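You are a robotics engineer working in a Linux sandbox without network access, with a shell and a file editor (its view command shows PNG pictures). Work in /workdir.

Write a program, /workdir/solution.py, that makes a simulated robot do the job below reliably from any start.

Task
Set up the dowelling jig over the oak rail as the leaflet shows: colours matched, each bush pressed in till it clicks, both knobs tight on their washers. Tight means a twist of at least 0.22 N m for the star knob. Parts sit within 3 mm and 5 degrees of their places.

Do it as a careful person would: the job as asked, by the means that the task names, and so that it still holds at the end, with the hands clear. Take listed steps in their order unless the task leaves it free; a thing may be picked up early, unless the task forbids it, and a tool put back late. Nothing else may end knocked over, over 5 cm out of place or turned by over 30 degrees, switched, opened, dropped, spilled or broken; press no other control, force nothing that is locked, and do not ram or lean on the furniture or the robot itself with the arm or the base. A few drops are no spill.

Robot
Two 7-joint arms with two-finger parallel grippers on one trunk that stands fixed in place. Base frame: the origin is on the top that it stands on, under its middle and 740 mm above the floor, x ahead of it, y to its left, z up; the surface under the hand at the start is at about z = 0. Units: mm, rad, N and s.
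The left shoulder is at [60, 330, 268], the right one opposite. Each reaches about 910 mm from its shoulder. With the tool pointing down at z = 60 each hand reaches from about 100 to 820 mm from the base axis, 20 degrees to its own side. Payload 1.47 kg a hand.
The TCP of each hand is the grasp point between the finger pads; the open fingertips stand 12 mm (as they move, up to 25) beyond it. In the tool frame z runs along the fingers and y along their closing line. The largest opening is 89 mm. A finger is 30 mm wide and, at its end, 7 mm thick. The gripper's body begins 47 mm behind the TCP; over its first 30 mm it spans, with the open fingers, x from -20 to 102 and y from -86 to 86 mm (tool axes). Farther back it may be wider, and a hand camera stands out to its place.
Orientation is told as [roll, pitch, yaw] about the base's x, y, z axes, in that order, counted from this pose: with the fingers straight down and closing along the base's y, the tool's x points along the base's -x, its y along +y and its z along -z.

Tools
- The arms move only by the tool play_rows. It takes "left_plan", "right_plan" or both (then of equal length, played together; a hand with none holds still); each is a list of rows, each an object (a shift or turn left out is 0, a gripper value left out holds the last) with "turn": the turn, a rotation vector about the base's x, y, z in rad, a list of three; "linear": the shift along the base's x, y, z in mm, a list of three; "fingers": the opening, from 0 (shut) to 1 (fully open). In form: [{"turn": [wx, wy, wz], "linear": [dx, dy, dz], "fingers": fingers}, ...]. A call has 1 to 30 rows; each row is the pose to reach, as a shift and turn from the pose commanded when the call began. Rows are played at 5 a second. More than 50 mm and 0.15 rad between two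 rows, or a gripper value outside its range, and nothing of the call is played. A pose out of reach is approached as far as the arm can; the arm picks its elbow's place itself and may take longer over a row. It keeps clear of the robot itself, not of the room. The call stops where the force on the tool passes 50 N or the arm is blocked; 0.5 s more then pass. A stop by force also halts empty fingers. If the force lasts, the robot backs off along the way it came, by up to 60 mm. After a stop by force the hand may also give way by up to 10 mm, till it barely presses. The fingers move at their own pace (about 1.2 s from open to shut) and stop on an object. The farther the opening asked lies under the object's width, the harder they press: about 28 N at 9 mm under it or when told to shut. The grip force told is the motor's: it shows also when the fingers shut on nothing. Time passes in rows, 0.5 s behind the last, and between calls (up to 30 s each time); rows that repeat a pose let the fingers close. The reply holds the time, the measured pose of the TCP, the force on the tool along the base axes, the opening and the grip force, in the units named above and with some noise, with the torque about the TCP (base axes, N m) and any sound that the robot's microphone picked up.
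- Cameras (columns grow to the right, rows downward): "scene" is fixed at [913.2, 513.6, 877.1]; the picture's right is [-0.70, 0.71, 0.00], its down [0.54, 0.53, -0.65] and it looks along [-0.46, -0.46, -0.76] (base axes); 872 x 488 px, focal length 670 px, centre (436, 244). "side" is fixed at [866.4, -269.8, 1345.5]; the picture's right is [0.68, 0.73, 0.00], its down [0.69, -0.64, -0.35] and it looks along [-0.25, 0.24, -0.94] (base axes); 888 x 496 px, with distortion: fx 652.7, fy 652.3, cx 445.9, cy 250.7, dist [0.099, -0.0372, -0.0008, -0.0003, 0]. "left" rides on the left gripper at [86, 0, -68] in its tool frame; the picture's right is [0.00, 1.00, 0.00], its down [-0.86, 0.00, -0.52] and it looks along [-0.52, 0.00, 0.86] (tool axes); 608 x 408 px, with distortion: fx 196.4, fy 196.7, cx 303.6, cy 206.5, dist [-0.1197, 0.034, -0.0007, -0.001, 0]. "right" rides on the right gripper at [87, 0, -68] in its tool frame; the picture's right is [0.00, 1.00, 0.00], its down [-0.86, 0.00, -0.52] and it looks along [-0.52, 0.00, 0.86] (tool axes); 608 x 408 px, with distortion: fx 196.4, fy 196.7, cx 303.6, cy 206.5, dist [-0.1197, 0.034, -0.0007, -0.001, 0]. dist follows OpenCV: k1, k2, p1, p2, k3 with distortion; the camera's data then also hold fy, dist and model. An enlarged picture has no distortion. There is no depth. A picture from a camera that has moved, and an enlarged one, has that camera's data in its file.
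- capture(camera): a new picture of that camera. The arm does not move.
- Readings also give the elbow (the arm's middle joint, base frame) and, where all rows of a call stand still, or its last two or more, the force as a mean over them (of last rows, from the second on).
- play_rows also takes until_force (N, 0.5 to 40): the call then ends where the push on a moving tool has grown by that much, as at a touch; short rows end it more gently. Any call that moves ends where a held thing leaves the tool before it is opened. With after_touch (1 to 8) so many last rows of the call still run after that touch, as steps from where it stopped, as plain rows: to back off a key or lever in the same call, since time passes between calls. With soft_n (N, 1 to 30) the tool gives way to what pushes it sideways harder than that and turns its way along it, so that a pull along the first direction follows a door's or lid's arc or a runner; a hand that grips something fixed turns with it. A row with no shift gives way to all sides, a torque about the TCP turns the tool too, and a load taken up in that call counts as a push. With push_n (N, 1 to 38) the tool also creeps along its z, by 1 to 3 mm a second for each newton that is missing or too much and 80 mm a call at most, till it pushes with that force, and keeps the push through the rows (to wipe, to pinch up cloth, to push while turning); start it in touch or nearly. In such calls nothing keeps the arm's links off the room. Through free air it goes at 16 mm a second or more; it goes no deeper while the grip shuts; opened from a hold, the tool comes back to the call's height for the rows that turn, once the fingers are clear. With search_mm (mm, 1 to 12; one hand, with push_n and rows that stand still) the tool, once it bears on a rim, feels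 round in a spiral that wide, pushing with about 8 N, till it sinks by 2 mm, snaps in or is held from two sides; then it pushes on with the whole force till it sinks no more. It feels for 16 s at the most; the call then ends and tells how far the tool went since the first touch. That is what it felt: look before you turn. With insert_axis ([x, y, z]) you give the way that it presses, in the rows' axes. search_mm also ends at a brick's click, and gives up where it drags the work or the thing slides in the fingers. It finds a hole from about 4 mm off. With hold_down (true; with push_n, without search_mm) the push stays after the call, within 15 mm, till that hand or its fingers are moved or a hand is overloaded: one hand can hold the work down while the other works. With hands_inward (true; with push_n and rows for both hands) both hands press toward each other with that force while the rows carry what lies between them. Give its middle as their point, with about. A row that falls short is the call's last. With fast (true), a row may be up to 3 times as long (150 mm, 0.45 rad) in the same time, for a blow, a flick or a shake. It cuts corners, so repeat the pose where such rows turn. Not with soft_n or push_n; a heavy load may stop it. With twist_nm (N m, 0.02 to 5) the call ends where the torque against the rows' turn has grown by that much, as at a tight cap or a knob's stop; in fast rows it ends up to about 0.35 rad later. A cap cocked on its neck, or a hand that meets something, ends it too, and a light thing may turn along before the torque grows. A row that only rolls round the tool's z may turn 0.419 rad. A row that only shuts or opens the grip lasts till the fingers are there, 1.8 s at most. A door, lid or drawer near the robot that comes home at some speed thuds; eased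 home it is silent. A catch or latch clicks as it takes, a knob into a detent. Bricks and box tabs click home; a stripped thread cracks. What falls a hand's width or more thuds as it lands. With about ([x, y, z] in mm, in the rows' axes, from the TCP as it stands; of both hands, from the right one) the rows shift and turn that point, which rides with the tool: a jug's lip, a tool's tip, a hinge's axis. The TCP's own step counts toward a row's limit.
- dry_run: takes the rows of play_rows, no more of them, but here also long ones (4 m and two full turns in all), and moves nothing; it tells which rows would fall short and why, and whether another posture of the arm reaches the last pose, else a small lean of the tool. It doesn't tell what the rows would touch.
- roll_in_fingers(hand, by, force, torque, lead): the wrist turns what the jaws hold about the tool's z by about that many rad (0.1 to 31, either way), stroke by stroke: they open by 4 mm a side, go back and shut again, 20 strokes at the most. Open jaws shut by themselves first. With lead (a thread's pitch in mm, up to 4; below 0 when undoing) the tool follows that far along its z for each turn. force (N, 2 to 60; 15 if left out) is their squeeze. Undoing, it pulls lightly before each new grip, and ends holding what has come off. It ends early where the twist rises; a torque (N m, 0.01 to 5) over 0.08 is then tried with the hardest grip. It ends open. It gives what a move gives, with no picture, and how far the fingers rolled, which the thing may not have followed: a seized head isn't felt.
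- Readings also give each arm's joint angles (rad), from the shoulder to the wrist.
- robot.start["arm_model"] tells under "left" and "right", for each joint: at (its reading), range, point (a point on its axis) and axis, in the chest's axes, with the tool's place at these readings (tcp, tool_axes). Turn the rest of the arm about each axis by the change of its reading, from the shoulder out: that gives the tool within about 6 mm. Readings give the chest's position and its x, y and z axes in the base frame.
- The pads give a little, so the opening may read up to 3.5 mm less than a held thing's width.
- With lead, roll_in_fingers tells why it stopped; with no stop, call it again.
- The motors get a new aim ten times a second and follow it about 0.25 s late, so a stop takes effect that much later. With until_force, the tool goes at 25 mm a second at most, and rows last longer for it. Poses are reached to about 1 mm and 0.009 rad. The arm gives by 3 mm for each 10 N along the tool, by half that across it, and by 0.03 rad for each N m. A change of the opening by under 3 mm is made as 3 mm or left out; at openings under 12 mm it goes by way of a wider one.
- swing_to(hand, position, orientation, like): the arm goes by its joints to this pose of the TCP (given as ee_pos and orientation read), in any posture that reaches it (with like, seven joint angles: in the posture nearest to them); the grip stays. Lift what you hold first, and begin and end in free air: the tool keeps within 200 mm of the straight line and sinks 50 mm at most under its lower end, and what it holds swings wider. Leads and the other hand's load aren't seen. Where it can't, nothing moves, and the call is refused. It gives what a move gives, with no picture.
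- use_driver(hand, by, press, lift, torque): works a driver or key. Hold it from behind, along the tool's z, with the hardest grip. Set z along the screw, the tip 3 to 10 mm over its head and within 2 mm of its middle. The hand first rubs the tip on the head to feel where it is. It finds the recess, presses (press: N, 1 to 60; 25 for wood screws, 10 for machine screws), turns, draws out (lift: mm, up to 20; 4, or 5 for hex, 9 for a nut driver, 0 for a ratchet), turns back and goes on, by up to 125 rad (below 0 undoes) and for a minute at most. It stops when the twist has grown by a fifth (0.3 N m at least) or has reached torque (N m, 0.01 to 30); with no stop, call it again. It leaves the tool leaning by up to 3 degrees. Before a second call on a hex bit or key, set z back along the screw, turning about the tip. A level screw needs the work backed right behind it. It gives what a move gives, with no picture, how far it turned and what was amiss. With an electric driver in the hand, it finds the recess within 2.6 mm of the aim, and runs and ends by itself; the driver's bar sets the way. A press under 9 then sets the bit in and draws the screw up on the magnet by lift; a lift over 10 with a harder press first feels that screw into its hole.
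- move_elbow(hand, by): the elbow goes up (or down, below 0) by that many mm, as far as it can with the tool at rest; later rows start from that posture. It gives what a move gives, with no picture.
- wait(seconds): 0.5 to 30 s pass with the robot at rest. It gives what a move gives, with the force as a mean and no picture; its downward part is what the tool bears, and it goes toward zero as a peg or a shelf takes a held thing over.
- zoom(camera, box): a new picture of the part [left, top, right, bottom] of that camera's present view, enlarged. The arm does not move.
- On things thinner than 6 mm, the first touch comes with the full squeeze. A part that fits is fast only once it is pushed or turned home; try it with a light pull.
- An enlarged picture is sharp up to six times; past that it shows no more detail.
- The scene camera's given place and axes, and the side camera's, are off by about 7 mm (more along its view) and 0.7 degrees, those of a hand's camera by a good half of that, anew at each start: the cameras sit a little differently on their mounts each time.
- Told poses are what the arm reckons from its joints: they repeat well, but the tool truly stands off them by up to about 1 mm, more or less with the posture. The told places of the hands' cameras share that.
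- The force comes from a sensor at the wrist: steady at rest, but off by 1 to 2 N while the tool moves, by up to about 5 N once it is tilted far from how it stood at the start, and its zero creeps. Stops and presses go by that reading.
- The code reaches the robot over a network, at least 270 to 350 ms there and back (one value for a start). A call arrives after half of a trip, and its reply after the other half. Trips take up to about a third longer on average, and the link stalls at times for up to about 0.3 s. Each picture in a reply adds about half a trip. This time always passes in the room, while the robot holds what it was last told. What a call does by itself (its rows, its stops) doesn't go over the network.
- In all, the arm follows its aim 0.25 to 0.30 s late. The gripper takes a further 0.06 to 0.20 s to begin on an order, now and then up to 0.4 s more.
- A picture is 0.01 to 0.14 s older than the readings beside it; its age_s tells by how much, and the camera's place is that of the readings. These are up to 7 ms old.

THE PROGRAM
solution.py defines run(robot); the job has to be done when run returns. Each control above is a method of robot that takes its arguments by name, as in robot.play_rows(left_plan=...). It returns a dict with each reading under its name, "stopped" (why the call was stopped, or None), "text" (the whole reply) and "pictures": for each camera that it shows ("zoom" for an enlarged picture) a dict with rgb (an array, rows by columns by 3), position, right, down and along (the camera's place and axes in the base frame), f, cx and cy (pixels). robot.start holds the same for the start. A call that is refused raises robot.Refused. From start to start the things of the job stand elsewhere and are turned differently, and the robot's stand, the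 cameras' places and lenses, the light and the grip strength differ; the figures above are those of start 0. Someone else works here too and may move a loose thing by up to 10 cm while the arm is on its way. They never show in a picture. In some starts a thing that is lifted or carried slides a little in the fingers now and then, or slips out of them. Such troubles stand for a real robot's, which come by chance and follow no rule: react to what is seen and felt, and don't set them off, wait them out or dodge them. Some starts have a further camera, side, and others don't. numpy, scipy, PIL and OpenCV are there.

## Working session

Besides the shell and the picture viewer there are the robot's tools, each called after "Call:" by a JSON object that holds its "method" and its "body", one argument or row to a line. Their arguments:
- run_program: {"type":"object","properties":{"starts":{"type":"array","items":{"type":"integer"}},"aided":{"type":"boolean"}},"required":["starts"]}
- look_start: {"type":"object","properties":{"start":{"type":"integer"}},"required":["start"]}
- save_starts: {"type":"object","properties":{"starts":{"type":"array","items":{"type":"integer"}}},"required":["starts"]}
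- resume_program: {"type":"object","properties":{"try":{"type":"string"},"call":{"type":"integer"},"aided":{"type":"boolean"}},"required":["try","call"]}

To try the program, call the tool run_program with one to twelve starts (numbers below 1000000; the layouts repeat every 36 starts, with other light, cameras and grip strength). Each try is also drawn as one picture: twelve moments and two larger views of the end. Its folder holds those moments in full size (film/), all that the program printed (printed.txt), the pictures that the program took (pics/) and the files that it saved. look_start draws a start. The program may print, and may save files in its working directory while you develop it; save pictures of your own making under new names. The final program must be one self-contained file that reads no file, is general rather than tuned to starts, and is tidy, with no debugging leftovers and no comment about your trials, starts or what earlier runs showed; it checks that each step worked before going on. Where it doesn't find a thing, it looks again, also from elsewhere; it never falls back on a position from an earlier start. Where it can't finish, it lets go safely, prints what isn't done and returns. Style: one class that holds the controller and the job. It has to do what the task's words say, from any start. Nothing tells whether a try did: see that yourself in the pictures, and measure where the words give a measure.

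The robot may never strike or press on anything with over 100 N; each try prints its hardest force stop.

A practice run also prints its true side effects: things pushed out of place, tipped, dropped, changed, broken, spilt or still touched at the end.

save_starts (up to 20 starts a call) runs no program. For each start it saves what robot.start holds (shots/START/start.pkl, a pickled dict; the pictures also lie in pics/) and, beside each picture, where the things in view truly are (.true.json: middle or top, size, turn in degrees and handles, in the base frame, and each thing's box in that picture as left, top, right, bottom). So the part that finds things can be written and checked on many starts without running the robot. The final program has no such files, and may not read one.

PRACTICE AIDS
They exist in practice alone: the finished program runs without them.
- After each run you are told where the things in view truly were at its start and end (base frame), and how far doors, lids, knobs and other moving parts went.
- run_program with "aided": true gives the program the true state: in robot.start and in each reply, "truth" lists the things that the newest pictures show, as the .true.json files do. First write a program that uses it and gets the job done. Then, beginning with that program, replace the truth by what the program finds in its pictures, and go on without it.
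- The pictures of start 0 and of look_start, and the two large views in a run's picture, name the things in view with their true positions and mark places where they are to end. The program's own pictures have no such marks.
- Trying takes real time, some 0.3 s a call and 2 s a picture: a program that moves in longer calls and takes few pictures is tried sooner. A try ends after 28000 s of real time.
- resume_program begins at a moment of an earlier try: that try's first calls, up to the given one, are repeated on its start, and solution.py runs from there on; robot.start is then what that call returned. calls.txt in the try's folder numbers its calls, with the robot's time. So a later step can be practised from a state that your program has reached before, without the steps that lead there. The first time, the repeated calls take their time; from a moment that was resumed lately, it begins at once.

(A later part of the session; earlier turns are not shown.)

```bash
cd /workdir; cat dev/p2_models.py
```

```text
# ------------------------------------------------------------------ models
# A solid without paint only hides things and stands in the way; a flat one is
# only a mark to be seen. Round parts have their origin in the middle of the
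# piece that the fingers take, with z up when they stand the right way.

COLOURS = ("red", "yellow", "blue")
PLATE_TOP, RAIL_TOP, BAR_TOP, STUD_TOP = 12.0, 36.0, 48.0, 66.0
STUD_X, BUSH_X, THREAD_PITCH = 118.0, dict(zip(COLOURS, (-50.0, 0.0, 50.0))), 1.25
BORE = dict(zip(COLOURS, (3.6, 4.6, 5.6)))
SHANK = dict(zip(COLOURS, (6.0, 7.0, 8.0)))


def label(colour, y, z):
    return box(colour, (BUSH_X[colour] - 16.8, BUSH_X[colour] + 16.8), y, (z, z))


def bush_model(colour):
    return [cylinder(colour, 12.8, (-6, 6)), cylinder("steel", SHANK[colour], (-17, -6)),
            cylinder("dark", BORE[colour], (6, 6)), cylinder("dark", BORE[colour] - 0.5, (-17, -17))]


LEAFLET_FACE = pose((0, -96.5, 0), turn(-0.52 * X))
MODELS = {
    "bed": [box("plate", (-139.8, 139.8), (-54.8, 54.8), (0, 11.3)),
            box("frame", (-102.3, 102.3), (-34.7, 34.7), (PLATE_TOP, 19.2)),
            *[label(c, (-52, -38), PLATE_TOP) for c in COLOURS],
            *[cylinder(None, 4, (PLATE_TOP, STUD_TOP - 0.5), (x, 0)) for x in (-STUD_X, STUD_X)],
            *[cylinder("edge", 3, (STUD_TOP, STUD_TOP), (x, 0)) for x in (-STUD_X, STUD_X)]],
    "board": [box("wood", (-94.8, 94.8), (-89.6, 89.6), (0, 9)),
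              box(None, (-85, 85), (-77, -43), (9, 22)),
              box("edge", (-84.8, 84.8), (-76.8, -43), (22, 22)),
              *[cylinder(None, 3, (9, 21), (x, y)) for x in (-45, 45) for y in (-3, 58)]],
    "tray": [box("steel", (-140, 140), (-75, 75), (0, 9)),
             *[box("wood", (x - 6, x + 6), (15, 65), (9, 17)) for x in (-85, 85)]],
    "leaflet": [box("paper", (-210, 210), (0, 3), (0, 303), LEAFLET_FACE, margin=5),
                box(None, (-210, 210), (-96.5, 96.5), (0, 4), margin=3),
                box(None, (-135, 135), (-10, 65), (0, 145))],
    "rail": [box("wood", (-90, 90), (-22.5, 22.5), (-12, 12))],
    "bar": [box("bright", (-134, 134), (-20, 20), (-6, 6)),
            *[label(c, (-19.5, -13.6), 6) for c in COLOURS],
            *[cylinder("edge", SHANK[c] + 0.4, (6, 6), (BUSH_X[c], 0)) for c in COLOURS],
            *[cylinder("edge", 4.4, (6, 6), (x, 0)) for x in (-STUD_X, STUD_X)]],
    "washer": [cylinder("brass", 12.95, (-3, 3)),
               *[cylinder("edge", 4.2, (z, z)) for z in (-3, 3)]],
    "knob": [cylinder("dark", 15.7, (-6.2, 6.2)), cylinder("dark", 9.5, (-22.2, -6.2)),
             *[cylinder("dark", 5.1, (-6.2, 6.2), 15.4 * turn(k * np.pi / 3 * Z)[:2, 0]) for k in range(6)]],
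    **{c: bush_model(c) for c in COLOURS},
}
PARTS = ("rail", "bar", *COLOURS, "washer 1", "washer 2", "knob 1", "knob 2")
SYMMETRY = {"rail": 2, "bar": 1, "knob": 6}
LEAN_AT_HOME = {"rail": 0.8, "bar": 0.8, "washer": 0.55, "knob": 0.8, **dict.fromkeys(COLOURS, 1.06)}
# Heights over a part's place: at which it enters it, is let go, and counts as put in.
ENTRY = {"rail": 7.5, "bar": 30.0, "washer": 18.0, "knob": 12.0, **dict.fromkeys(COLOURS, 11.0)}
LET_GO = {"rail": 0.0, "bar": 0.0, "washer": 2.0, "knob": 6.0, **dict.fromkeys(COLOURS, 2.0)}
PUT_IN = {"rail": 2.8, "bar": 2.8, "washer": 4.0, "knob": 9.5, **dict.fromkeys(COLOURS, 4.5)}
KNOB_FLATS, KNOB_CLEAR = 36.9, 53.0     # openings that hold a knob, and that pass round its lobes
TIGHTENING = 0.4            # the twist (N m) that a knob has to hold, well over the 0.22 asked for
THREAD_RUN = 7.3            # how far a knob goes down from its first thread to its washer
STEEPEST = 1.1              # the tool's greatest tilt
PLATES = ("plate", "bright")    # paints of boxes whose sides are too dark to show: their top face is the outline
RIVALS = {"brass": ("yellow",), "dark": ("frame",), "steel": ("plate", "bright", "frame"), "bright": ("plate", "frame")}
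TRUNK = [cylinder(None, 48, (0, 60)), box(None, (-90, 60), (-32, 32), (60, 125)),
         cylinder(None, 26, (0, 1200), (-5, 0))]
TALLEST = 275.0             # nothing on the bench stands higher
FULL_OPENING = 88.7
ARM_GIVE = 0.3              # mm for each newton along the tool
HOVER = 70.0                # the hand comes to a part from so far above, and leaves it so far
STRETCHED_ELBOW = 0.66      # the fourth joint's reading just short of a straight arm
WIDE = (6, 5, 4, 3, 2, 1.5, 1, 0.6, 0.4)    # how far a fit reaches for edges, round by round
NARROW = (3, 2.2, 1.5, 1, 0.6, 0.4, 0.3)
JOINT_WEIGHTS = np.array([1.5, 1.5, 1.0, 1.2, 0.7, 0.7, 0.35])


def finger_tip(opening):
    """How far the finger tips stand beyond the TCP: the linkage swings them out as they shut."""
    return float(np.sqrt(53 ** 2 - (opening / 2 - 10) ** 2) - 28.4)


def hand_model(opening):
    """The fingers, their linkage and the gripper's body, in the tool frame."""
    tip, y = finger_tip(opening), opening / 2
    solids = []
    for s in (-1, 1):
        solids += [box("dark", (-15, 15), (s * (y + 0.3), s * (y + 7.6)), (tip - 36.3, tip)),
                   box("dark", (-7.7, 7.7), (s * (y + 6), s * (y + 14.1)), (tip - 45, tip - 10.9)),
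                   box(None, (-17, 17), (s * (y + 2), s * (y + 24)), (tip - 70, tip - 36)),
                   box(None, (-7, 7), (s * (y + 2), s * (0.72 * y + 55)), (tip - 100, tip - 54))]
    camera = pose((91, 0, -82), turn(-0.54 * Y))
    return solids + [box(None, (-23, 30), (-52, 52), (-90, -47)), box(None, (-34, 37), (-52, 52), (-150, -90)),
                     box(None, (-56, -33), (-18, 18), (-119, -79)),
                     box(None, (-13, 13), (-13, 13), (-13, 13), camera, lens=True),
                     box(None, (-70, -12), (-5, 5), (-6, 6), pose((91, 0, -83), turn(-0.6 * Y)), lens=True),
                     box(None, (-9, 9), (30, 52), (-173, -155)), cylinder(None, 38, (-290, -150))]


@functools.cache
def hand_points(opening, fine):
    """Points on the hand and the room that each needs: little at work, more on the way."""
    points, margins = [], []
    for s in hand_model(opening)[:-1 if fine else None]:
        points.append(surface(s, (5.2 if s["paint"] else 22) if fine else 40))
        margins.append(np.full(len(points[-1]), (1.3 if s["paint"] else 6) if fine else 20))
    return np.vstack(points), np.concatenate(margins)


def headroom(tools, opening):
    """The room that the hand has over the bench at each pose."""
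    points, margins = hand_points(round(opening), True)
    return (tools[:, 2, :3] @ points.T + tools[:, 2, 3:] - margins).min(1)


def kind(name):
    return name.split()[0]


def is_round(name):
    return bool(MODELS[kind(name)][0]["round"])


def spun(T, count):
    """A pose, turned about its own z in so many equal steps."""
    return np.array([T @ pose(R=turn(2 * np.pi * k / count * Z)) for k in range(count)])


def home(name):
    """Where a part belongs, in the bed's frame."""
    if name in COLOURS:
        return pose((BUSH_X[name], 0, BAR_TOP + 6))
    stud = STUD_X if name.endswith("1") else -STUD_X
    return pose({"rail": (0, 0, RAIL_TOP - 12), "bar": (0, 0, BAR_TOP - 6), "washer": (stud, 0, BAR_TOP + 3),
                 "knob": (stud, 0, BAR_TOP + 6 + 22.2)}[kind(name)])


def toppled(name, T):
    """How a round part lies on the bench once it has fallen on its side."""
    R = align(T[:3, 2], unit(T[:3, 2] * (1, 1, 0))) @ T[:3, :3]
    if kind(name) == "knob":
        R = R @ turn(wrapped(heading(R[2, :2]) - np.pi / 6, np.pi / 3) * Z)
    return pose((*T[:2, 3], -lowest(MODELS[kind(name)], pose(R=R))), R)


@functools.cache
def grips(part):
    """The ways to take a part: (cost, lean, width, holds), with the holds as (cost, tool pose on the part)."""
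    _, half_width, half_height = MODELS[part][0]["half"]
    if is_round(part):
        sides = [(0, KNOB_FLATS, 0), (np.pi / 6, 41, 0.8)] if part == "knob" else [(0, 2 * half_width, 0)]
        leans, offsets, patch_x = np.arange(-165, 181, 15), (0, -3, 3, -6, 6, -10, 10), [0]
    else:
        sides = [(0, 2 * half_width, 0), (np.pi, 2 * half_width, 0)]
        leans, offsets, patch_x = np.arange(-45, 46, 15), (0, -20, 20, -40, 40), np.arange(-80, 81, 2)
    patch = np.array(list(itertools.product(patch_x, [0], np.linspace(-half_height, half_height, 25))))
    found = []
    for (spin, width, extra), lean in itertools.product(sides, np.radians(leans)):
        R, tip, holds = turn(spin * Z) @ turn(lean * Y) @ DOWN, finger_tip(width), []
        for offset, beyond in itertools.product(offsets, (10, 7, 5.5, 4.2, 3, 1.6, 0, -2, -4, -6, -9)):
            aside = R[:, 0] if is_round(part) else X
            grip = pose(offset * aside - (tip - beyond) * R[:, 2], R)
            x, _, z = apply(inverse(grip), patch).T
            covered = ((np.abs(x) < 14) & (z < tip - 0.5)).sum() / (25 if is_round(part) else 25 * 14)
            centred = offset == 0 or lean != 0 or not is_round(part)
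            if centred and covered > (0.42 if is_round(part) else 0.22):
                holds.append((2 * (1 - min(covered, 1)) + 0.03 * abs(offset) + 0.01 * abs(beyond - 7), grip))
        found.append((extra + 0.3 * min(abs(lean), np.pi - abs(lean)), abs(lean), width,
                      sorted(holds, key=lambda hold: hold[0])))
    return sorted(found, key=lambda family: family[0])
```

```bash
cd /workdir; cat dev/p6_job.py
```

```text
    # ------------------------------------------------------------ handling

    def lower(self, hand, target, force, **options):
        """Go down to a pose till something bears the hand up; returns how far above the pose that is."""
        self.slide(hand, target, 4, until_force=force, **options)
        return float(self.tool(hand)[2, 3] - target[2, 3])

    def lift(self, hand):
        self.slide(hand, self.over(self.tool(hand)), 8)

    def reach_round(self, hand, name, target):
        """Bring the open fingers down round a part."""
        self.slide(hand, self.over(target, HOVER / 2), until_force=10)
        if self.lower(hand, target, 6) > 3.5:
            raise RuntimeError(f"the fingers meet something over the {name}")

    def check_load(self, hand):
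        """Make sure that a hand still holds its part, and measure how."""
        name = self.held[hand][0]
        if self.opening(hand) < 3:
            raise RuntimeError(f"the {name} has left the fingers")
        if not self.measure_held(hand):
            raise RuntimeError(f"the {name} isn't seen in the fingers")

    def pick(self, name, move):
        """Take a part and lift it; tells whether it still lay where the move was planned for."""
        hand, grip, before = move["hand"], move["grip"], self.things[name]
        self.set_fingers(hand, move["width"] + move["gap"])
        self.travel(hand, move["posture"], self.over(move["part"] @ grip))
        if not self.glance(hand, name, (4, 4, 1.2, 0.03, 0.03, 0.1)):
            return False
        target = self.things[name] @ inverse(before) @ move["part"] @ grip
        self.reach_round(hand, name, target)
        self.set_fingers(hand, 0)
        if not -5 < self.opening(hand) - move["width"] < 5:
            self.set_fingers(hand, move["width"] + move["gap"])
            raise RuntimeError(f"the fingers didn't close on the {name} as planned")
        del self.things[name]
        self.held[hand] = name, inverse(self.tool(hand)) @ target @ inverse(grip)
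        self.lift(hand)
        self.check_load(hand)
        return True

    def push(self, name, move):
        """Push a part along the bench with the shut fingers."""
        hand, tool = move["hand"], move["tool"]
        self.set_fingers(hand, 50)
        self.travel(hand, move["posture"], self.over(tool))
        if self.glance(hand, name, (4, 4, 1.2, 0.03, 0.03, 0.1)):
            self.set_fingers(hand, 0)
            self.reach_round(hand, name, tool)
            if self.force(hand)[2] > 1.5:
                self.slide(hand, shifted(self.tool(hand), 3.5 * Z))
            start, way = self.tool(hand), unit(move["shift"])
            self.slide(hand, shifted(start, move["shift"]), 3, until_force=8)
            share = (self.tool(hand) - start)[:3, 3] @ way / np.linalg.norm(move["shift"])
            self.things[name], self.pushed[name] = between(self.things[name], move["goal"], share), way
            self.slide(hand, shifted(self.tool(hand), -4 * way))
            self.lift(hand)
            self.set_fingers(hand, 50)

    def carry(self, hand, goals):
        """Bring the held part over the handiest of the goals and return that one, or None."""
        (name, in_hand), width = self.held[hand], self.opening(hand)
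        tools = goals @ inverse(in_hand)
        Q, cost = self.arm_cost(hand, name, tools, self.hand_cost(name, tools, (width, width + 7), 3), width,
                                self.held[hand])
        if not np.isfinite(cost).any():
            return None
        self.travel(hand, Q[cost.argmin()], self.over(tools[cost.argmin()]))
        return goals[cost.argmin()]

    def release(self, hand):
        name, T = self.held[hand][0], self.tool(hand) @ self.held[hand][1]
        self.set_fingers(hand, self.opening(hand) + 8)
        self.things[name], self.held[hand] = T, None
        self.lift(hand)

    def put_down(self, hand, goal):
        """Set the held part down on the bench under it, till it just rests."""
        target = goal @ inverse(self.held[hand][1])
        self.slide(hand, shifted(target, 20 * Z), until_force=8)
        self.lower(hand, shifted(target, -8 * Z), 3)
        self.release(hand)

    def lay_aside(self, hand):
        """Put the held part down on some free spot: upright if the grip allows it, else as it is held."""
        name, in_hand = self.held[hand]
        solids = hand_model(self.opening(hand))[:8] + self.load(hand)
        for R in (np.eye(3), DOWN @ in_hand[:3, :3]):
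            goals = self.resting_places(name, [R])
            if len(goals) and not np.array_equal(R, np.eye(3)):
                goals[:, 2, 3] += 2 - lowest(solids, goals[0] @ inverse(in_hand))
            goal = self.carry(hand, goals)
            if goal is not None:
                return self.put_down(hand, goal)
        raise RuntimeError(f"there is no room to put the {name} down")

    def step_aside(self, hand, way):
        """Move a long part to one side, so that it doesn't hide what lies under it."""
        targets = np.array([shifted(self.tool(hand), side * way) for side in (-80, 80, -55, 55, 0)])
        Q, reached = self.solve(hand, targets, np.tile(self.joints(hand), (len(targets), 1)))
        room = self.room(hand, Q, self.obstacles(hand), *self.swept_points(self.opening(hand), self.held[hand]))
        self.slide(hand, targets[np.argmax(reached & (room > -8))], 20)

    def insert(self, hand, goal):
        """Put the held part into its place from above, feeling for it if need be, and let it go."""
        name, over = self.held[hand][0], self.tool(hand)
        entry, put_in = ENTRY[kind(name)], PUT_IN[kind(name)]
        spin = inverse(self.things["bed"])[:3, :3] @ goal[:3, :3]
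        if not is_round(name):
            self.step_aside(hand, goal[:3, 1])
        if not self.glance(hand, "bed", (3, 3, 0.6, 0.002, 0.002, 0.02)):
            raise RuntimeError("the bed isn't where it was")
        if not is_round(name):
            self.slide(hand, over, 20)
        seat = self.things["bed"] @ pose(home(name)[:3, 3], spin)
        self.check_load(hand)
        for _ in range(3):
            self.slide(hand, shifted(seat, (entry + 15) * Z) @ inverse(self.held[hand][1]), 6, until_force=10)
            self.check_load(hand)
            target = seat @ inverse(self.held[hand][1])
            self.slide(hand, shifted(target, (entry + 3) * Z), 6, until_force=10)
            if self.lower(hand, shifted(target, -2 * Z), 6, soft_n=1.5) - 2 > put_in:
                self.play(hand, [{}, {}], push_n=8, search_mm=4, insert_axis=[0, 0, -1])
            if self.tool(hand)[2, 3] - target[2, 3] < put_in + 1:
                return self.release(hand)
            self.slide(hand, shifted(self.tool(hand), 15 * Z), 6)
        raise RuntimeError(f"the {name} doesn't go into its place")

    def press(self, name):
        """Push a bush with the shut finger tips, harder and harder; tells whether it has clicked."""
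        tools = spun(pose(self.things[name][:3, 3] + (6 + finger_tip(0)) * Z, DOWN), 24)
        free = self.hand_cost(name, tools, (0,), 2)
        options = [(*self.arm_cost(hand, name, tools, free + (hand != self.active), 0), hand) for hand in HANDS]
        Q, cost, hand = min(options, key=lambda option: option[1].min())
        if not np.isfinite(cost.min()):
            raise RuntimeError(f"no hand gets over the {name} bush")
        target, before = tools[cost.argmin()], self.things[name]
        self.set_fingers(hand, 50)
        self.travel(hand, Q[cost.argmin()], self.over(target))
        if not self.glance(hand, name, (3, 3, 1, 0.03, 0.03, 0.1)):
            raise RuntimeError(f"the {name} bush isn't where it was")
        target = shifted(target, self.things[name][:3, 3] - before[:3, 3])
        self.set_fingers(hand, 0)
        self.slide(hand, shifted(target, 8 * Z), until_force=10)
        if abs(self.lower(hand, shifted(target, -6 * Z), 3) - 6) > 4:
            raise RuntimeError(f"the {name} bush isn't felt where it is seen")
        clicks = self.clicks
        for force in (18, 28, 38, 43, 47):
            if self.clicks == clicks:
                ease = ARM_GIVE / 2 * self.force(hand) * (1, 1, 0)
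                if force <= 38:
                    self.play(hand, [{"linear": ease.tolist()}] * 4, push_n=force)
                else:
                    deeper = ARM_GIVE * (force - self.force(hand)[2])
                    self.play(hand, [{"linear": (ease - deeper * Z).tolist()}] * 4)
        self.slide(hand, self.over(target), 8)
        self.set_fingers(hand, 50)
        return self.clicks > 0

    def roll(self, hand, by, step, sink=0.0, **options):
        """Turn the upright tool clockwise about its axis, by at most `step` a row."""
        count = int(np.ceil(abs(by) / step))
        self.play(hand, [{"turn": [0, 0, -by * s], "linear": [0, 0, -sink * s]}
                         for s in np.arange(1, count + 1) / count], **options)

    def wind(self, hand, stroke):
        """Grip a knob, turn it by one stroke and let go; tells whether it then holds against the twist."""
        zero, tight = self.twist(hand), False
        self.set_fingers(hand, 0)
        gripped = -5 < self.opening(hand) - KNOB_FLATS < 7
        if gripped:
            self.roll(hand, stroke, 0.11, THREAD_PITCH * stroke / (2 * np.pi), twist_nm=TIGHTENING)
            for _ in range(8 if self.state["stopped"] else 0):
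                self.play(hand, [{"turn": [0, 0, -0.012]}] * 2)
                tight = self.twist(hand) - zero > TIGHTENING
                if tight:
                    break
        strained = np.linalg.norm(self.force(hand)) > 18
        self.set_fingers(hand, KNOB_CLEAR)
        if not gripped or (strained and not tight):
            raise RuntimeError("the fingers aren't on the knob's middle")
        return tight

    def screw(self, name, by):
        """Screw a knob down stroke by stroke, by so much at the most; tells whether it has come tight."""
        hand, posture, start, stroke = self.strokes(name)
        before, tight, turned = self.things[name], False, 0.0
        self.set_fingers(hand, KNOB_CLEAR)
        self.travel(hand, posture, self.over(start))
        if not self.glance(hand, name, (3, 3, 1, 0.02, 0.02, 0.1)):
            raise RuntimeError(f"the {name} isn't where it was")
        self.reach_round(hand, name, shifted(start, self.things[name][:3, 3] - before[:3, 3]))
        while by > 0.2 and not tight:
            if turned > 0.1:
                self.roll(hand, -turned, 0.14)
            tight = self.wind(hand, min(stroke, by))
            turned = stroke / 2 + wrapped(heading(start[:3, 0]) - heading(self.tool(hand)[:3, 0]) - stroke / 2)
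            by -= max(turned, 0.2)
        self.things[name][2, 3] = home(name)[2, 3]
        self.lift(hand)
        return tight

    def tighten(self, name):
        """Draw a knob tight. Alone it would lever the bar up, so the first one stops just short of its washer."""
        if any(kind(other) == "knob" for other in self.done):
            if not self.screw(name, 60):
                raise RuntimeError(f"the {name} turns and doesn't come tight")
        else:
            gap = self.things[name][2, 3] - home(name)[2, 3]
            self.screw(name, 2 * np.pi * ((THREAD_RUN if gap > 4.5 else gap) - 0.6) / THREAD_PITCH)

    # ----------------------------------------------------------------- job

    def holder(self, name):
        return next((hand for hand in HANDS if self.held[hand] and self.held[hand][0] == name), None)

    def bring(self, name):
        """Move a part one step on toward its place: into it, or to where it can be gripped better."""
        goals, final = self.homes(name), True
        if not self.holder(name):
            move = self.plan(name)
            if "shift" in move:
                self.push(name, move)
            if "shift" in move or not self.pick(name, move):
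                return self.examine(name)
            if not move["final"]:
                goals, final = move["goal"][None], False
        hand = self.holder(name)
        goal = self.carry(hand, goals)
        if goal is None:
            self.lay_aside(hand)
        elif final:
            self.insert(hand, goal)
        else:
            self.check_load(hand)
            self.put_down(hand, goal)
        self.examine(name)
        if final and not self.in_place(name, self.things[name]):
            self.examine("bed")

    def claim(self, name):
        """Of two parts that are alike, give a name to the one that is in the named place, or to any that is known."""
        for twin in [other for other in self.things if other != name and kind(other) == kind(name)]:
            if name in self.missing() or self.in_place(name, self.things[twin]):
                swap = {name: twin, twin: name}
                self.things = {swap.get(other, other): T for other, T in self.things.items()}
        if name in self.missing():
            raise RuntimeError(f"the {name} isn't found")

    def install(self, name):
        """Get a part into its place and make it fast; one that is there already is tried once more."""
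        if name in self.done:
            self.done.remove(name)
            self.things[name] = self.things["bed"] @ home(name)
        self.claim(name)
        if name in self.things and self.over_home(name):
            self.examine(name)
        for moves in itertools.count():
            self.claim(name)
            if name in self.things and self.in_place(name, self.things[name]):
                break
            if moves == 8:
                raise RuntimeError(f"the {name} doesn't come to its place")
            self.bring(name)
        if name in COLOURS and not (self.press(name) or self.press(name)):
            self.faults.append(f"the {name} bush wasn't heard to click")
        if kind(name) == "knob":
            self.tighten(name)
        if name in COLOURS or kind(name) == "knob":
            self.examine(name)
            off = apply(inverse(self.things["bed"] @ home(name)), self.things[name][:3, 3])
            if off[2] > 3 or not self.in_place(name, self.things[name]):
                raise RuntimeError(f"the {name} doesn't sit right")
        del self.things[name]
        self.done.append(name)

    def back_off(self):
        """Get the hands clear of the bench, and note where a part may lie that has left them."""
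        for hand in HANDS:
            if self.held[hand]:
                self.set_fingers(hand, 0)
            if self.held[hand] and self.opening(hand) < 3:
                (name, in_hand), self.held[hand] = self.held[hand], None
                T = self.tool(hand) @ in_hand
                fall = min(T[2, 3], *(trace(s, T[:3, 3], -Z[None], 6)[0] for s in self.scene()))
                self.things[name] = shifted(T, -max(fall - 6, 0) * Z)
            if self.tool(hand)[2, 3] < 200:
                self.lift(hand)

    def persist(self, name):
        """Install a part; after a setback get clear, find everything anew and go on. Tells whether it worked."""
        self.clicks, self.shunned = 0, []
        for attempt in range(7):
            try:
                if attempt or not self.things:
                    self.back_off()
                    self.survey()
                    for hand in HANDS:
                        if self.held[hand] and not self.measure_held(hand):
                            self.lay_aside(hand)
                self.install(name)
                return True
            except Exception as setback:
                print(f"Setback: {setback}.")
                self.shunned.append(self.aim)
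        return False

    def withdraw(self):
        """Put down what is still held and take the hands clear."""
        for hand in sorted(HANDS, key=lambda hand: hand != self.active):
            try:
                self.back_off()
                if self.held[hand]:
                    self.lay_aside(hand)
                self.park(hand)
            except Exception as setback:
                print(f"Setback: {setback}.")

    def run(self):
        """Follow the leaflet; once both knobs are on, each is drawn tight again in turn."""
        steps = [*PARTS, "knob 1", "knob 2"]
        while steps and self.persist(steps[0]):
            steps.pop(0)
        self.withdraw()
        self.faults += [f"the {name} isn't fixed in its place" for name in PARTS if name in steps]
        print("Not done: " + "; ".join(self.faults) + "." if self.faults else "The jig is set up.")
```

```bash
cd /workdir; cat dev/p3_motion.py
```

```text
class JigSetter:
    """The controller of both arms and the job that they do."""

    def __init__(self, robot):
        self.robot = robot
        self.state = dict(robot.start)
        self.random = np.random.default_rng(0)
        self.arms = {hand: self.read_arm(hand) for hand in HANDS}
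        self.rest = {hand: self.rest_posture(hand) for hand in HANDS}
        self.mount = {hand: np.eye(4) for hand in HANDS}
        self.lens = {hand: self.read_lens(hand) for hand in HANDS}
        self.calibrated = set()
        self.active = None                  # the hand that is not at rest
        self.things = {}                    # name -> pose, for all that lies loose
        self.held = dict.fromkeys(HANDS)    # (name, pose in the tool frame) of what a hand holds
        self.done = []                      # the parts that are in their places
        self.bench = None                   # map of the bench top
        self.bare = None                    # map of where nothing lies on it
        self.unseen = {}                    # name -> where a glance has failed to see a thing
        self.barred = {hand: [] for hand in HANDS}      # postures that an arm has failed to reach
        self.aim = np.eye(4)                # the pose to which a hand was last sent
        self.shunned = []                   # such poses, where the work on the present part went wrong
        self.pushed = {}                    # name -> the way in which a part was last pushed
        self.surveys = 0
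        self.clicks = 0                     # heard since the work on the present part began
        self.faults = []

    # ------------------------------------------------------------ readings

    def call(self, control, **arguments):
        reply = getattr(self.robot, control)(**arguments)
        self.state.update({key: value for key, value in reply.items() if key != "pictures"})
        self.clicks += any(sound in str(reply.get("heard")) for sound in ("snap", "click"))
        return reply

    def tool(self, hand):
        R = Rotation.from_euler("xyz", self.state[f"{hand}_orientation"]).as_matrix()
        return pose(self.state[f"{hand}_ee_pos"], R @ DOWN)

    def joints(self, hand):
        return np.array(self.state[f"{hand}_joint angles"], float)

    def opening(self, hand):
        return float(self.state[f"{hand}_opening"])

    def force(self, hand):
        return np.array(self.state[f"{hand}_force"], float)

    def twist(self, hand):
        """The torque that resists a clockwise turn of the upright tool."""
        return float(self.state[f"{hand}_wrist_torque"][2])

    # ---------------------------------------------------------- kinematics

    def read_arm(self, hand):
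        """An arm's joint twists, and balls that cover its links, at its first readings."""
        model = self.state["arm_model"][hand]
        chest = pose(self.state["chest position"], np.array(self.state["chest axes"]).T)
        points, axes = apply(chest, model["point"]), np.array(model["axis"]) @ chest[:3, :3].T
        twists = np.zeros((7, 4, 4))
        for twist, point, axis in zip(twists, points, unit(axes)):
            twist[:3, :3] = np.cross(np.eye(3), axis)
            twist[:3, 3] = np.cross(point, axis)
        tool = chest @ pose(model["tcp"], Rotation.from_matrix(np.array(model["tool_axes"]).T).as_matrix())
        shoulder, elbow, wrist = points[0], points[3], points[4]
        side = -np.sign(shoulder[1])
        upper, fore = unit(points[2] - shoulder), axes[4] * np.sign(axes[4] @ (wrist - elbow))
        balls = [(0, shoulder - below * Z, 62 - below / 24) for below in (0, 50, 100, 145)]
        balls += [(0, shoulder + 19 * X - below * Z, 65) for below in (195, 218)]
        balls += [(2, shoulder + along * upper + side * out * axes[1], 57 if along else 72)
                  for along, out in ((0, 60), (70, 55), (130, 15), (190, 0), (250, 0))]
        balls += [(3, elbow + out * axes[3], 57) for out in (-55, 0, 55)]
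        balls += [(4, wrist - back * fore, 55) for back in (320, 250)]
        balls += [(5, wrist - back * fore - side * out * axes[5], 47)
                  for back, out in ((175, 15), (115, 45), (55, 58), (0, 58), (0, 0))]
        balls += [(6, (wrist + apply(tool, -230 * Z)) / 2, 47)]
        link, centres, radii = (np.array(column) for column in zip(*balls))
        low, high = np.array(model["range"]).T + [[0.1], [-0.1]]
        low[3] = max(low[3], STRETCHED_ELBOW)
        return dict(at=np.array(model["at"]), low=low, high=high, twists=twists, points=points, axes=axes,
                    tool=tool, link=link, centres=np.c_[centres, np.ones(len(centres))], radii=radii)

    def links(self, hand, Q):
        """The displacement of the base and of each link, for each posture in Q."""
        arm = self.arms[hand]
        a = (Q - arm["at"])[..., None, None]
        turns = np.eye(4) + np.sin(a) * arm["twists"] + (1 - np.cos(a)) * (arm["twists"] @ arm["twists"])
        chain = [np.broadcast_to(np.eye(4), (len(Q), 4, 4))]
        for j in range(7):
            chain.append(chain[-1] @ turns[:, j])
        return np.stack(chain, 1)

    def tools(self, hand, Q):
        return self.links(hand, Q)[:, 7] @ self.arms[hand]["tool"]

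    def balls(self, hand, links):
        arm = self.arms[hand]
        return (links[:, arm["link"], :3] @ arm["centres"][..., None])[..., 0]

    def solve(self, hand, targets, seeds):
        """Postures near the seeds that reach the target poses, and which of them do."""
        arm, Q, rounds = self.arms[hand], np.array(seeds, float), 26
        for i in range(rounds + 1):
            links = self.links(hand, Q)
            tool = links[:, 7] @ arm["tool"]
            error = np.c_[(targets[:, :3, 3] - tool[:, :3, 3]) / 300,
                          turn_vector(targets[:, :3, :3] @ tool[:, :3, :3].transpose(0, 2, 1))]
            if i == rounds:
                break
            axes = (links[:, :7, :3, :3] @ arm["axes"][..., None])[..., 0]
            points = (links[:, :7, :3, :3] @ arm["points"][..., None])[..., 0] + links[:, :7, :3, 3]
            J = np.concatenate([np.cross(axes, tool[:, None, :3, 3] - points) / 300, axes], 2)
            pull = np.zeros_like(Q)
            if i < rounds - 6:
                pull[:, 2] = 0.5 * (seeds[:, 2] - Q[:, 2])
            rest = error - (pull[:, None] @ J)[:, 0]
            damping = (0.02 if i < rounds - 10 else 0.001) * np.eye(6)
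            step = pull + (J @ np.linalg.solve(J.transpose(0, 2, 1) @ J + damping, rest[..., None]))[..., 0]
            Q += step / np.maximum(1, np.abs(step[:, :6]).max(1, keepdims=True) / 0.5)
            Q[:, :6] = np.clip(Q[:, :6], arm["low"][:6], arm["high"][:6])
        Q[:, 6] = wrapped(Q[:, 6])
        return Q, (np.linalg.norm(error, axis=1) < 0.004) & (np.abs(Q[:, 6]) < arm["high"][6])

    def seeds(self, hand, targets, swivel=0.0, roll=0.0):
        """Rough elbow-up postures for the target poses; with the forearm rolled over they reach nearer the base."""
        arm = self.arms[hand]
        wrist = targets[:, :3, 3] - 250 * targets[:, :3, 2] - arm["points"][0]
        far = np.clip(np.linalg.norm(wrist, axis=1) + 50 * abs(roll), 200, 680)
        Q = np.zeros((len(targets), 7))
        Q[:, 0] = np.arctan2(wrist[:, 1], wrist[:, 0]) * np.sign(arm["axes"][0][2]) - swivel
        Q[:, 1], Q[:, 2], Q[:, 3], Q[:, 4] = far / 350 - 1.2, swivel, 3.5 - far / 290, roll
        Q[:, 5] = (np.pi - Q[:, 3] - Q[:, 1]) * (-1 if roll else 1)
        twist = turn_vector(self.tools(hand, Q)[:, :3, :3].transpose(0, 2, 1) @ targets[:, :3, :3])[:, 2]
        Q[:, 6] = twist * np.sign(arm["axes"][6] @ arm["tool"][:3, 2])
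        return Q

    def rest_posture(self, hand):
        shoulder = self.arms[hand]["points"][0]
        R = turn(np.sign(shoulder[1]) * 0.95 * Z)
        target = pose(shoulder * (1, 1, 0) + R @ (290, 0, 370), R @ DOWN)[None]
        seed = self.seeds(hand, target)
        posture = self.solve(hand, target, seed)[0][0]
        posture[6] = 0.0
        return posture

    # ---------------------------------------------------------- collisions

    def model(self, name):
        """The solids of a thing; the bed's include those of the parts that are in their places."""
        extra = [s for part in self.done for s in placed(MODELS[kind(part)], home(part))] if name == "bed" else []
        return MODELS[kind(name)] + extra

    def scene(self, skip=None):
        """The solids of the trunk and of all known things."""
        things = [placed(self.model(name), T) for name, T in self.things.items() if name != skip]
        return TRUNK + [s for solids in things for s in solids if s["half"].min() > 0.2]

    def load(self, hand):
        """The solids of what a hand holds, in its tool frame."""
        return placed(self.model(self.held[hand][0]), self.held[hand][1])[:2] if self.held[hand] else []

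    def robot_solids(self, hand, posture, opening):
        links = self.links(hand, posture[None])
        balls = [ball(c, r) for c, r in zip(self.balls(hand, links)[0], self.arms[hand]["radii"])]
        return balls + placed(hand_model(opening) + self.load(hand), links[0, 7] @ self.arms[hand]["tool"])

    def columns(self):
        """The solids of the arms' fixed bases."""
        return [cylinder(None, 64, (0, 300), self.arms[hand]["points"][0][:2]) for hand in HANDS]

    def bases(self):
        """The flanges of the arms' bases, and the room over them into which the robot doesn't let a hand go."""
        flanges = [cylinder(None, 74, (0, 12), arm["points"][0][:2]) for arm in self.arms.values()]
        return flanges + [ball(centre[:3], radius) for arm in self.arms.values()
                          for link, centre, radius in zip(arm["link"], arm["centres"], arm["radii"]) if link == 0]

    def over(self, tools, height=HOVER):
        """The poses from which a hand comes down to the given ones: straight, but aslant beside an arm's base."""
        tips = (tools[..., :3, 3] + 24 * tools[..., :3, 2]) * (1, 1, 0)
        back, raised = -tools[..., :3, 2] * (1, 1, 0), tools.copy()
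        for arm in self.arms.values():
            away = tips - arm["points"][0] * (1, 1, 0)
            beside = (np.linalg.norm(away, axis=-1) < 118) & ((back * unit(away)).sum(-1) > 0.25)
            raised[..., :3, 3] += 0.6 * height * unit(back) * beside[..., None]
        raised[..., 2, 3] += height
        return raised

    def obstacles(self, hand, skip=None, resting=True):
        """What a hand has to keep clear of, with the other arm at rest or as it stands now."""
        other = HANDS[hand == "left"]
        arm = self.robot_solids(other, self.rest[other] if resting else self.joints(other), 89)
        base = (self.arms[other]["link"] == 0).sum()
        return self.scene(skip) + [dict(s, margin=-8 if i < base else 10) for i, s in enumerate(arm)]

    def room(self, hand, Q, obstacles, points, margins):
        """The room that an arm and the given points of its tool have in each posture."""
        arm, links = self.arms[hand], self.links(hand, Q)
        tools, balls, link = links[:, 7] @ arm["tool"], self.balls(hand, links), arm["link"]
        floor = 0.0 if "leaflet" in self.things else TALLEST
        at = points @ tools[:, :3, :3].transpose(0, 2, 1) + tools[:, None, :3, 3]
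        room = np.minimum(clearance(at, margins, obstacles, floor),
                          clearance(balls[:, link > 2], arm["radii"][link > 2] + 12, obstacles))
        room = np.minimum(room, np.minimum(tools[:, 0, 3] - 30, 600 - tools[:, 2, 3]))
        for posture in self.barred[hand]:
            room[np.abs(Q - posture).max(1) < 0.2] = -10
        for own, radii, against in ((at, np.where(points[:, 2] > -15, 17, 8), link < 5),
                                    (balls[:, link > 4], arm["radii"][link > 4], link < 3)):
            gaps = np.linalg.norm(own[:, :, None] - balls[:, None, against], axis=-1)
            room = np.minimum(room, (gaps - radii[:, None] - arm["radii"][against]).min((1, 2)))
        return room

    def swept_points(self, opening, load=None):
        """The points of a hand on its way, with those of what it carries."""
        points, margins = hand_points(round(opening), False)
        if load:
            solids = placed(MODELS[kind(load[0])], load[1])
            extra = np.vstack([surface(s, 25) for s in solids[:2] if s["half"].min() > 0.2])
            points, margins = np.vstack([points, extra]), np.r_[margins, np.full(len(extra), 12)]
        return points, margins

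    def postures(self, hand, targets, obstacles, opening, load=None, below=None):
        """The best free posture for each target pose and its cost, infinite where there is none.

        `below` holds the poses to which the hand then has to go on in a straight line. A pose at which the
        work has gone wrong costs more, and is given up after the second time.
        """
        arm, count = self.arms[hand], len(targets)
        now = self.joints(hand) if hand == self.active else self.rest[hand]
        seeds = [np.tile(now, (count, 1))] if hand == self.active else []
        seeds += [self.seeds(hand, targets, swivel, roll)
                  for swivel, roll in ((0, 0), (1, 0), (-1, 0), (1, -2.6), (-1, 2.6), (0.3, -2.6), (-0.3, 2.6))]
        Q, good = self.solve(hand, np.tile(targets, (len(seeds), 1, 1)), np.vstack(seeds))
        index = np.flatnonzero(good)
        cost = np.full(len(Q), np.inf)
        if len(index):
            P = Q[index]
            room = self.room(hand, P, obstacles, *self.swept_points(opening, load))
            ends = P
            if below is not None:
                ends, reached = self.solve(hand, below[index % count], P)
                points, margins = hand_points(round(opening), False)
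                body = points[:, 2] < -45
                room = np.minimum(room, self.room(hand, ends, obstacles, points[body], margins[body] * 0))
                room[~reached | (np.abs(ends - P).max(1) > 0.7)] = -99
            slack = np.minimum(np.minimum(P, ends) - arm["low"], arm["high"] - np.maximum(P, ends))
            cost[index] = (0.12 * np.abs((P - now) * JOINT_WEIGHTS).sum(1) + 0.25 * np.abs(P[:, 2])
                           + 0.1 * np.abs(P[:, 4]) + 0.6 * ramp(slack, 0.35, 0).sum(1) + 0.02 * (20 - room))
            cost[index[room < -4]] = np.inf
        best = cost.reshape(len(seeds), count).argmin(0) * count + np.arange(count)
        failures = sum((np.linalg.norm((targets - T)[:, :3, 3], axis=1) < 30)
                       & (np.linalg.norm((targets - T)[:, :3, :3], axis=(1, 2)) < 0.6) for T in self.shunned)
        return Q[best], cost[best] + np.where(failures > 1, np.inf, 3 * failures)

    # -------------------------------------------------------------- motion

    def route(self, hand, goal, obstacles):
        """Postures that lead from the present one to the goal through free air."""
        arm, start = self.arms[hand], self.joints(hand)
        swept = self.swept_points(self.opening(hand), self.held[hand])
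        ends = np.array([start, goal])
        least = min(0.0, self.room(hand, ends, obstacles, *swept).min()) - 2

        def free(a, b):
            steps = int(np.abs((b - a) * JOINT_WEIGHTS).sum() / 0.07) + 3
            return self.room(hand, np.linspace(a, b, steps), obstacles, *swept).min() >= least

        if free(start, goal):
            return [goal]
        seeds = np.repeat(ends, 6, 0)
        raised = self.tools(hand, seeds)
        raised[:, 2, 3] += np.tile((50, 110, 190, 110, 200, 290), 2)
        inward = (arm["points"][0] - raised[:, :3, 3])[:, :2]
        raised[:, :2, 3] += (inward - 330 * unit(inward)) * np.tile((0, 0, 0, 0.6, 0.6, 1), 2)[:, None]
        raised = self.solve(hand, raised, seeds)[0]
        for spread in (0.25, 0.6):
            share = self.random.uniform(size=(50, 1))
            extra = raised[self.random.integers(6, size=50)] * share
            extra += raised[self.random.integers(6, 12, size=50)] * (1 - share)
            extra[10:] += self.random.normal(0, spread, (40, 7))
            extra = np.clip(np.vstack([raised, extra]), arm["low"], arm["high"])
            nodes = np.vstack([ends, extra[self.room(hand, extra, obstacles, *swept) >= least + 2]])
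            lengths = np.linalg.norm((nodes[:, None] - nodes) * JOINT_WEIGHTS, axis=-1) + 0.3
            checked = set()
            while len(checked) < 250:
                before = dijkstra(lengths, indices=0, return_predecessors=True)[1]
                if before[1] < 0:
                    break
                path = [1]
                while path[-1] != 0:
                    path.append(before[path[-1]])
                for a, b in zip(path, path[1:]):
                    if (a, b) not in checked:
                        checked.add((a, b))
                        if not free(nodes[a], nodes[b]):
                            lengths[a, b] = lengths[b, a] = 0
                            break
                else:
                    return list(nodes[path[-2::-1]])
        raise RuntimeError(f"no free way for the {hand} arm")

    def swing(self, hand, posture, target=None):
        """Go to a posture by the joints, in legs so short that they are accepted and keep near a straight line."""
        line = np.linspace(self.joints(hand), posture, 13)
        tools = self.tools(hand, line)
        p, target = tools[:, :3, 3], tools[-1] if target is None else target
        stray = np.linalg.norm(np.cross(p - p[0], unit(p[-1] - p[0])), axis=1).max()
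        if stray < 140 and p[:, 2].min() > min(p[0, 2], p[-1, 2]) - 30:
            try:
                self.call("swing_to", hand=hand, position=target[:3, 3].tolist(), like=posture.tolist(),
                          orientation=Rotation.from_matrix(target[:3, :3] @ DOWN).as_euler("xyz").tolist())
                return self.check_arrival(hand, target)
            except self.robot.Refused:
                if np.abs(line[-1] - line[0]).max() < 0.3:
                    self.slide(hand, target)
                    return self.check_arrival(hand, target, posture)
        self.swing(hand, line[6])
        self.swing(hand, posture, target)

    def check_arrival(self, hand, target, *doubted):
        """Make sure that a hand has come to a pose; if not, the doubted postures aren't tried again."""
        if np.linalg.norm(self.tool(hand)[:3, 3] - target[:3, 3]) > 12:
            self.barred[hand] += doubted
            raise RuntimeError(f"the {hand} arm stopped short: {self.state['stopped']}")

    def park(self, hand):
        if np.abs(self.joints(hand) - self.rest[hand]).max() > 0.25:
            for posture in self.route(hand, self.rest[hand], self.obstacles(hand, resting=False)):
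                self.swing(hand, posture)

    def travel(self, hand, posture, target):
        """Bring a hand to a pose through free air, with the other one out of its way."""
        if hand != self.active:
            self.park(HANDS[hand == "left"])
            self.active = hand
        self.aim = target
        route = self.route(hand, posture, self.obstacles(hand, resting=False))
        for via in route[:-1]:
            self.swing(hand, via)
        self.swing(hand, posture, target)

    def play(self, hand, rows, **options):
        return self.call("play_rows", **{f"{hand}_plan": rows}, **options)

    def slide(self, hand, target, step=12.0, **options):
        """Move the tool straight to a pose, by at most `step` mm a row."""
        now = self.tool(hand)
        shift, spin = target[:3, 3] - now[:3, 3], turn_vector(target[:3, :3] @ now[:3, :3].T)
        count = int(np.clip(np.ceil(max(np.linalg.norm(shift) / step, np.linalg.norm(spin) / 0.07)), 1, 30))
        rows = [{"linear": (shift * s).tolist(), "turn": (spin * s).tolist()}
                for s in np.arange(1, count + 1) / count]
        return self.play(hand, rows, **options)

    def set_fingers(self, hand, opening):
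        self.play(hand, [{"fingers": float(np.clip(opening / FULL_OPENING, 0, 1))}])

    def rise(self, hand, height):
        """Lift the tool straight up, drawing it in if the arm would be too stretched."""
        target = self.tool(hand)
        target[2, 3] = max(target[2, 3], height)
        inward = unit((self.arms[hand]["points"][0] - target[:3, 3]) * (1, 1, 0))
        tries = np.array([shifted(target, inward * d) for d in (0, 20, 40, 70)])
        good = self.solve(hand, tries, np.tile(self.joints(hand), (4, 1)))[1]
        if target[2, 3] > self.tool(hand)[2, 3] + 2:
            self.slide(hand, tries[good.argmax()], 25)
```

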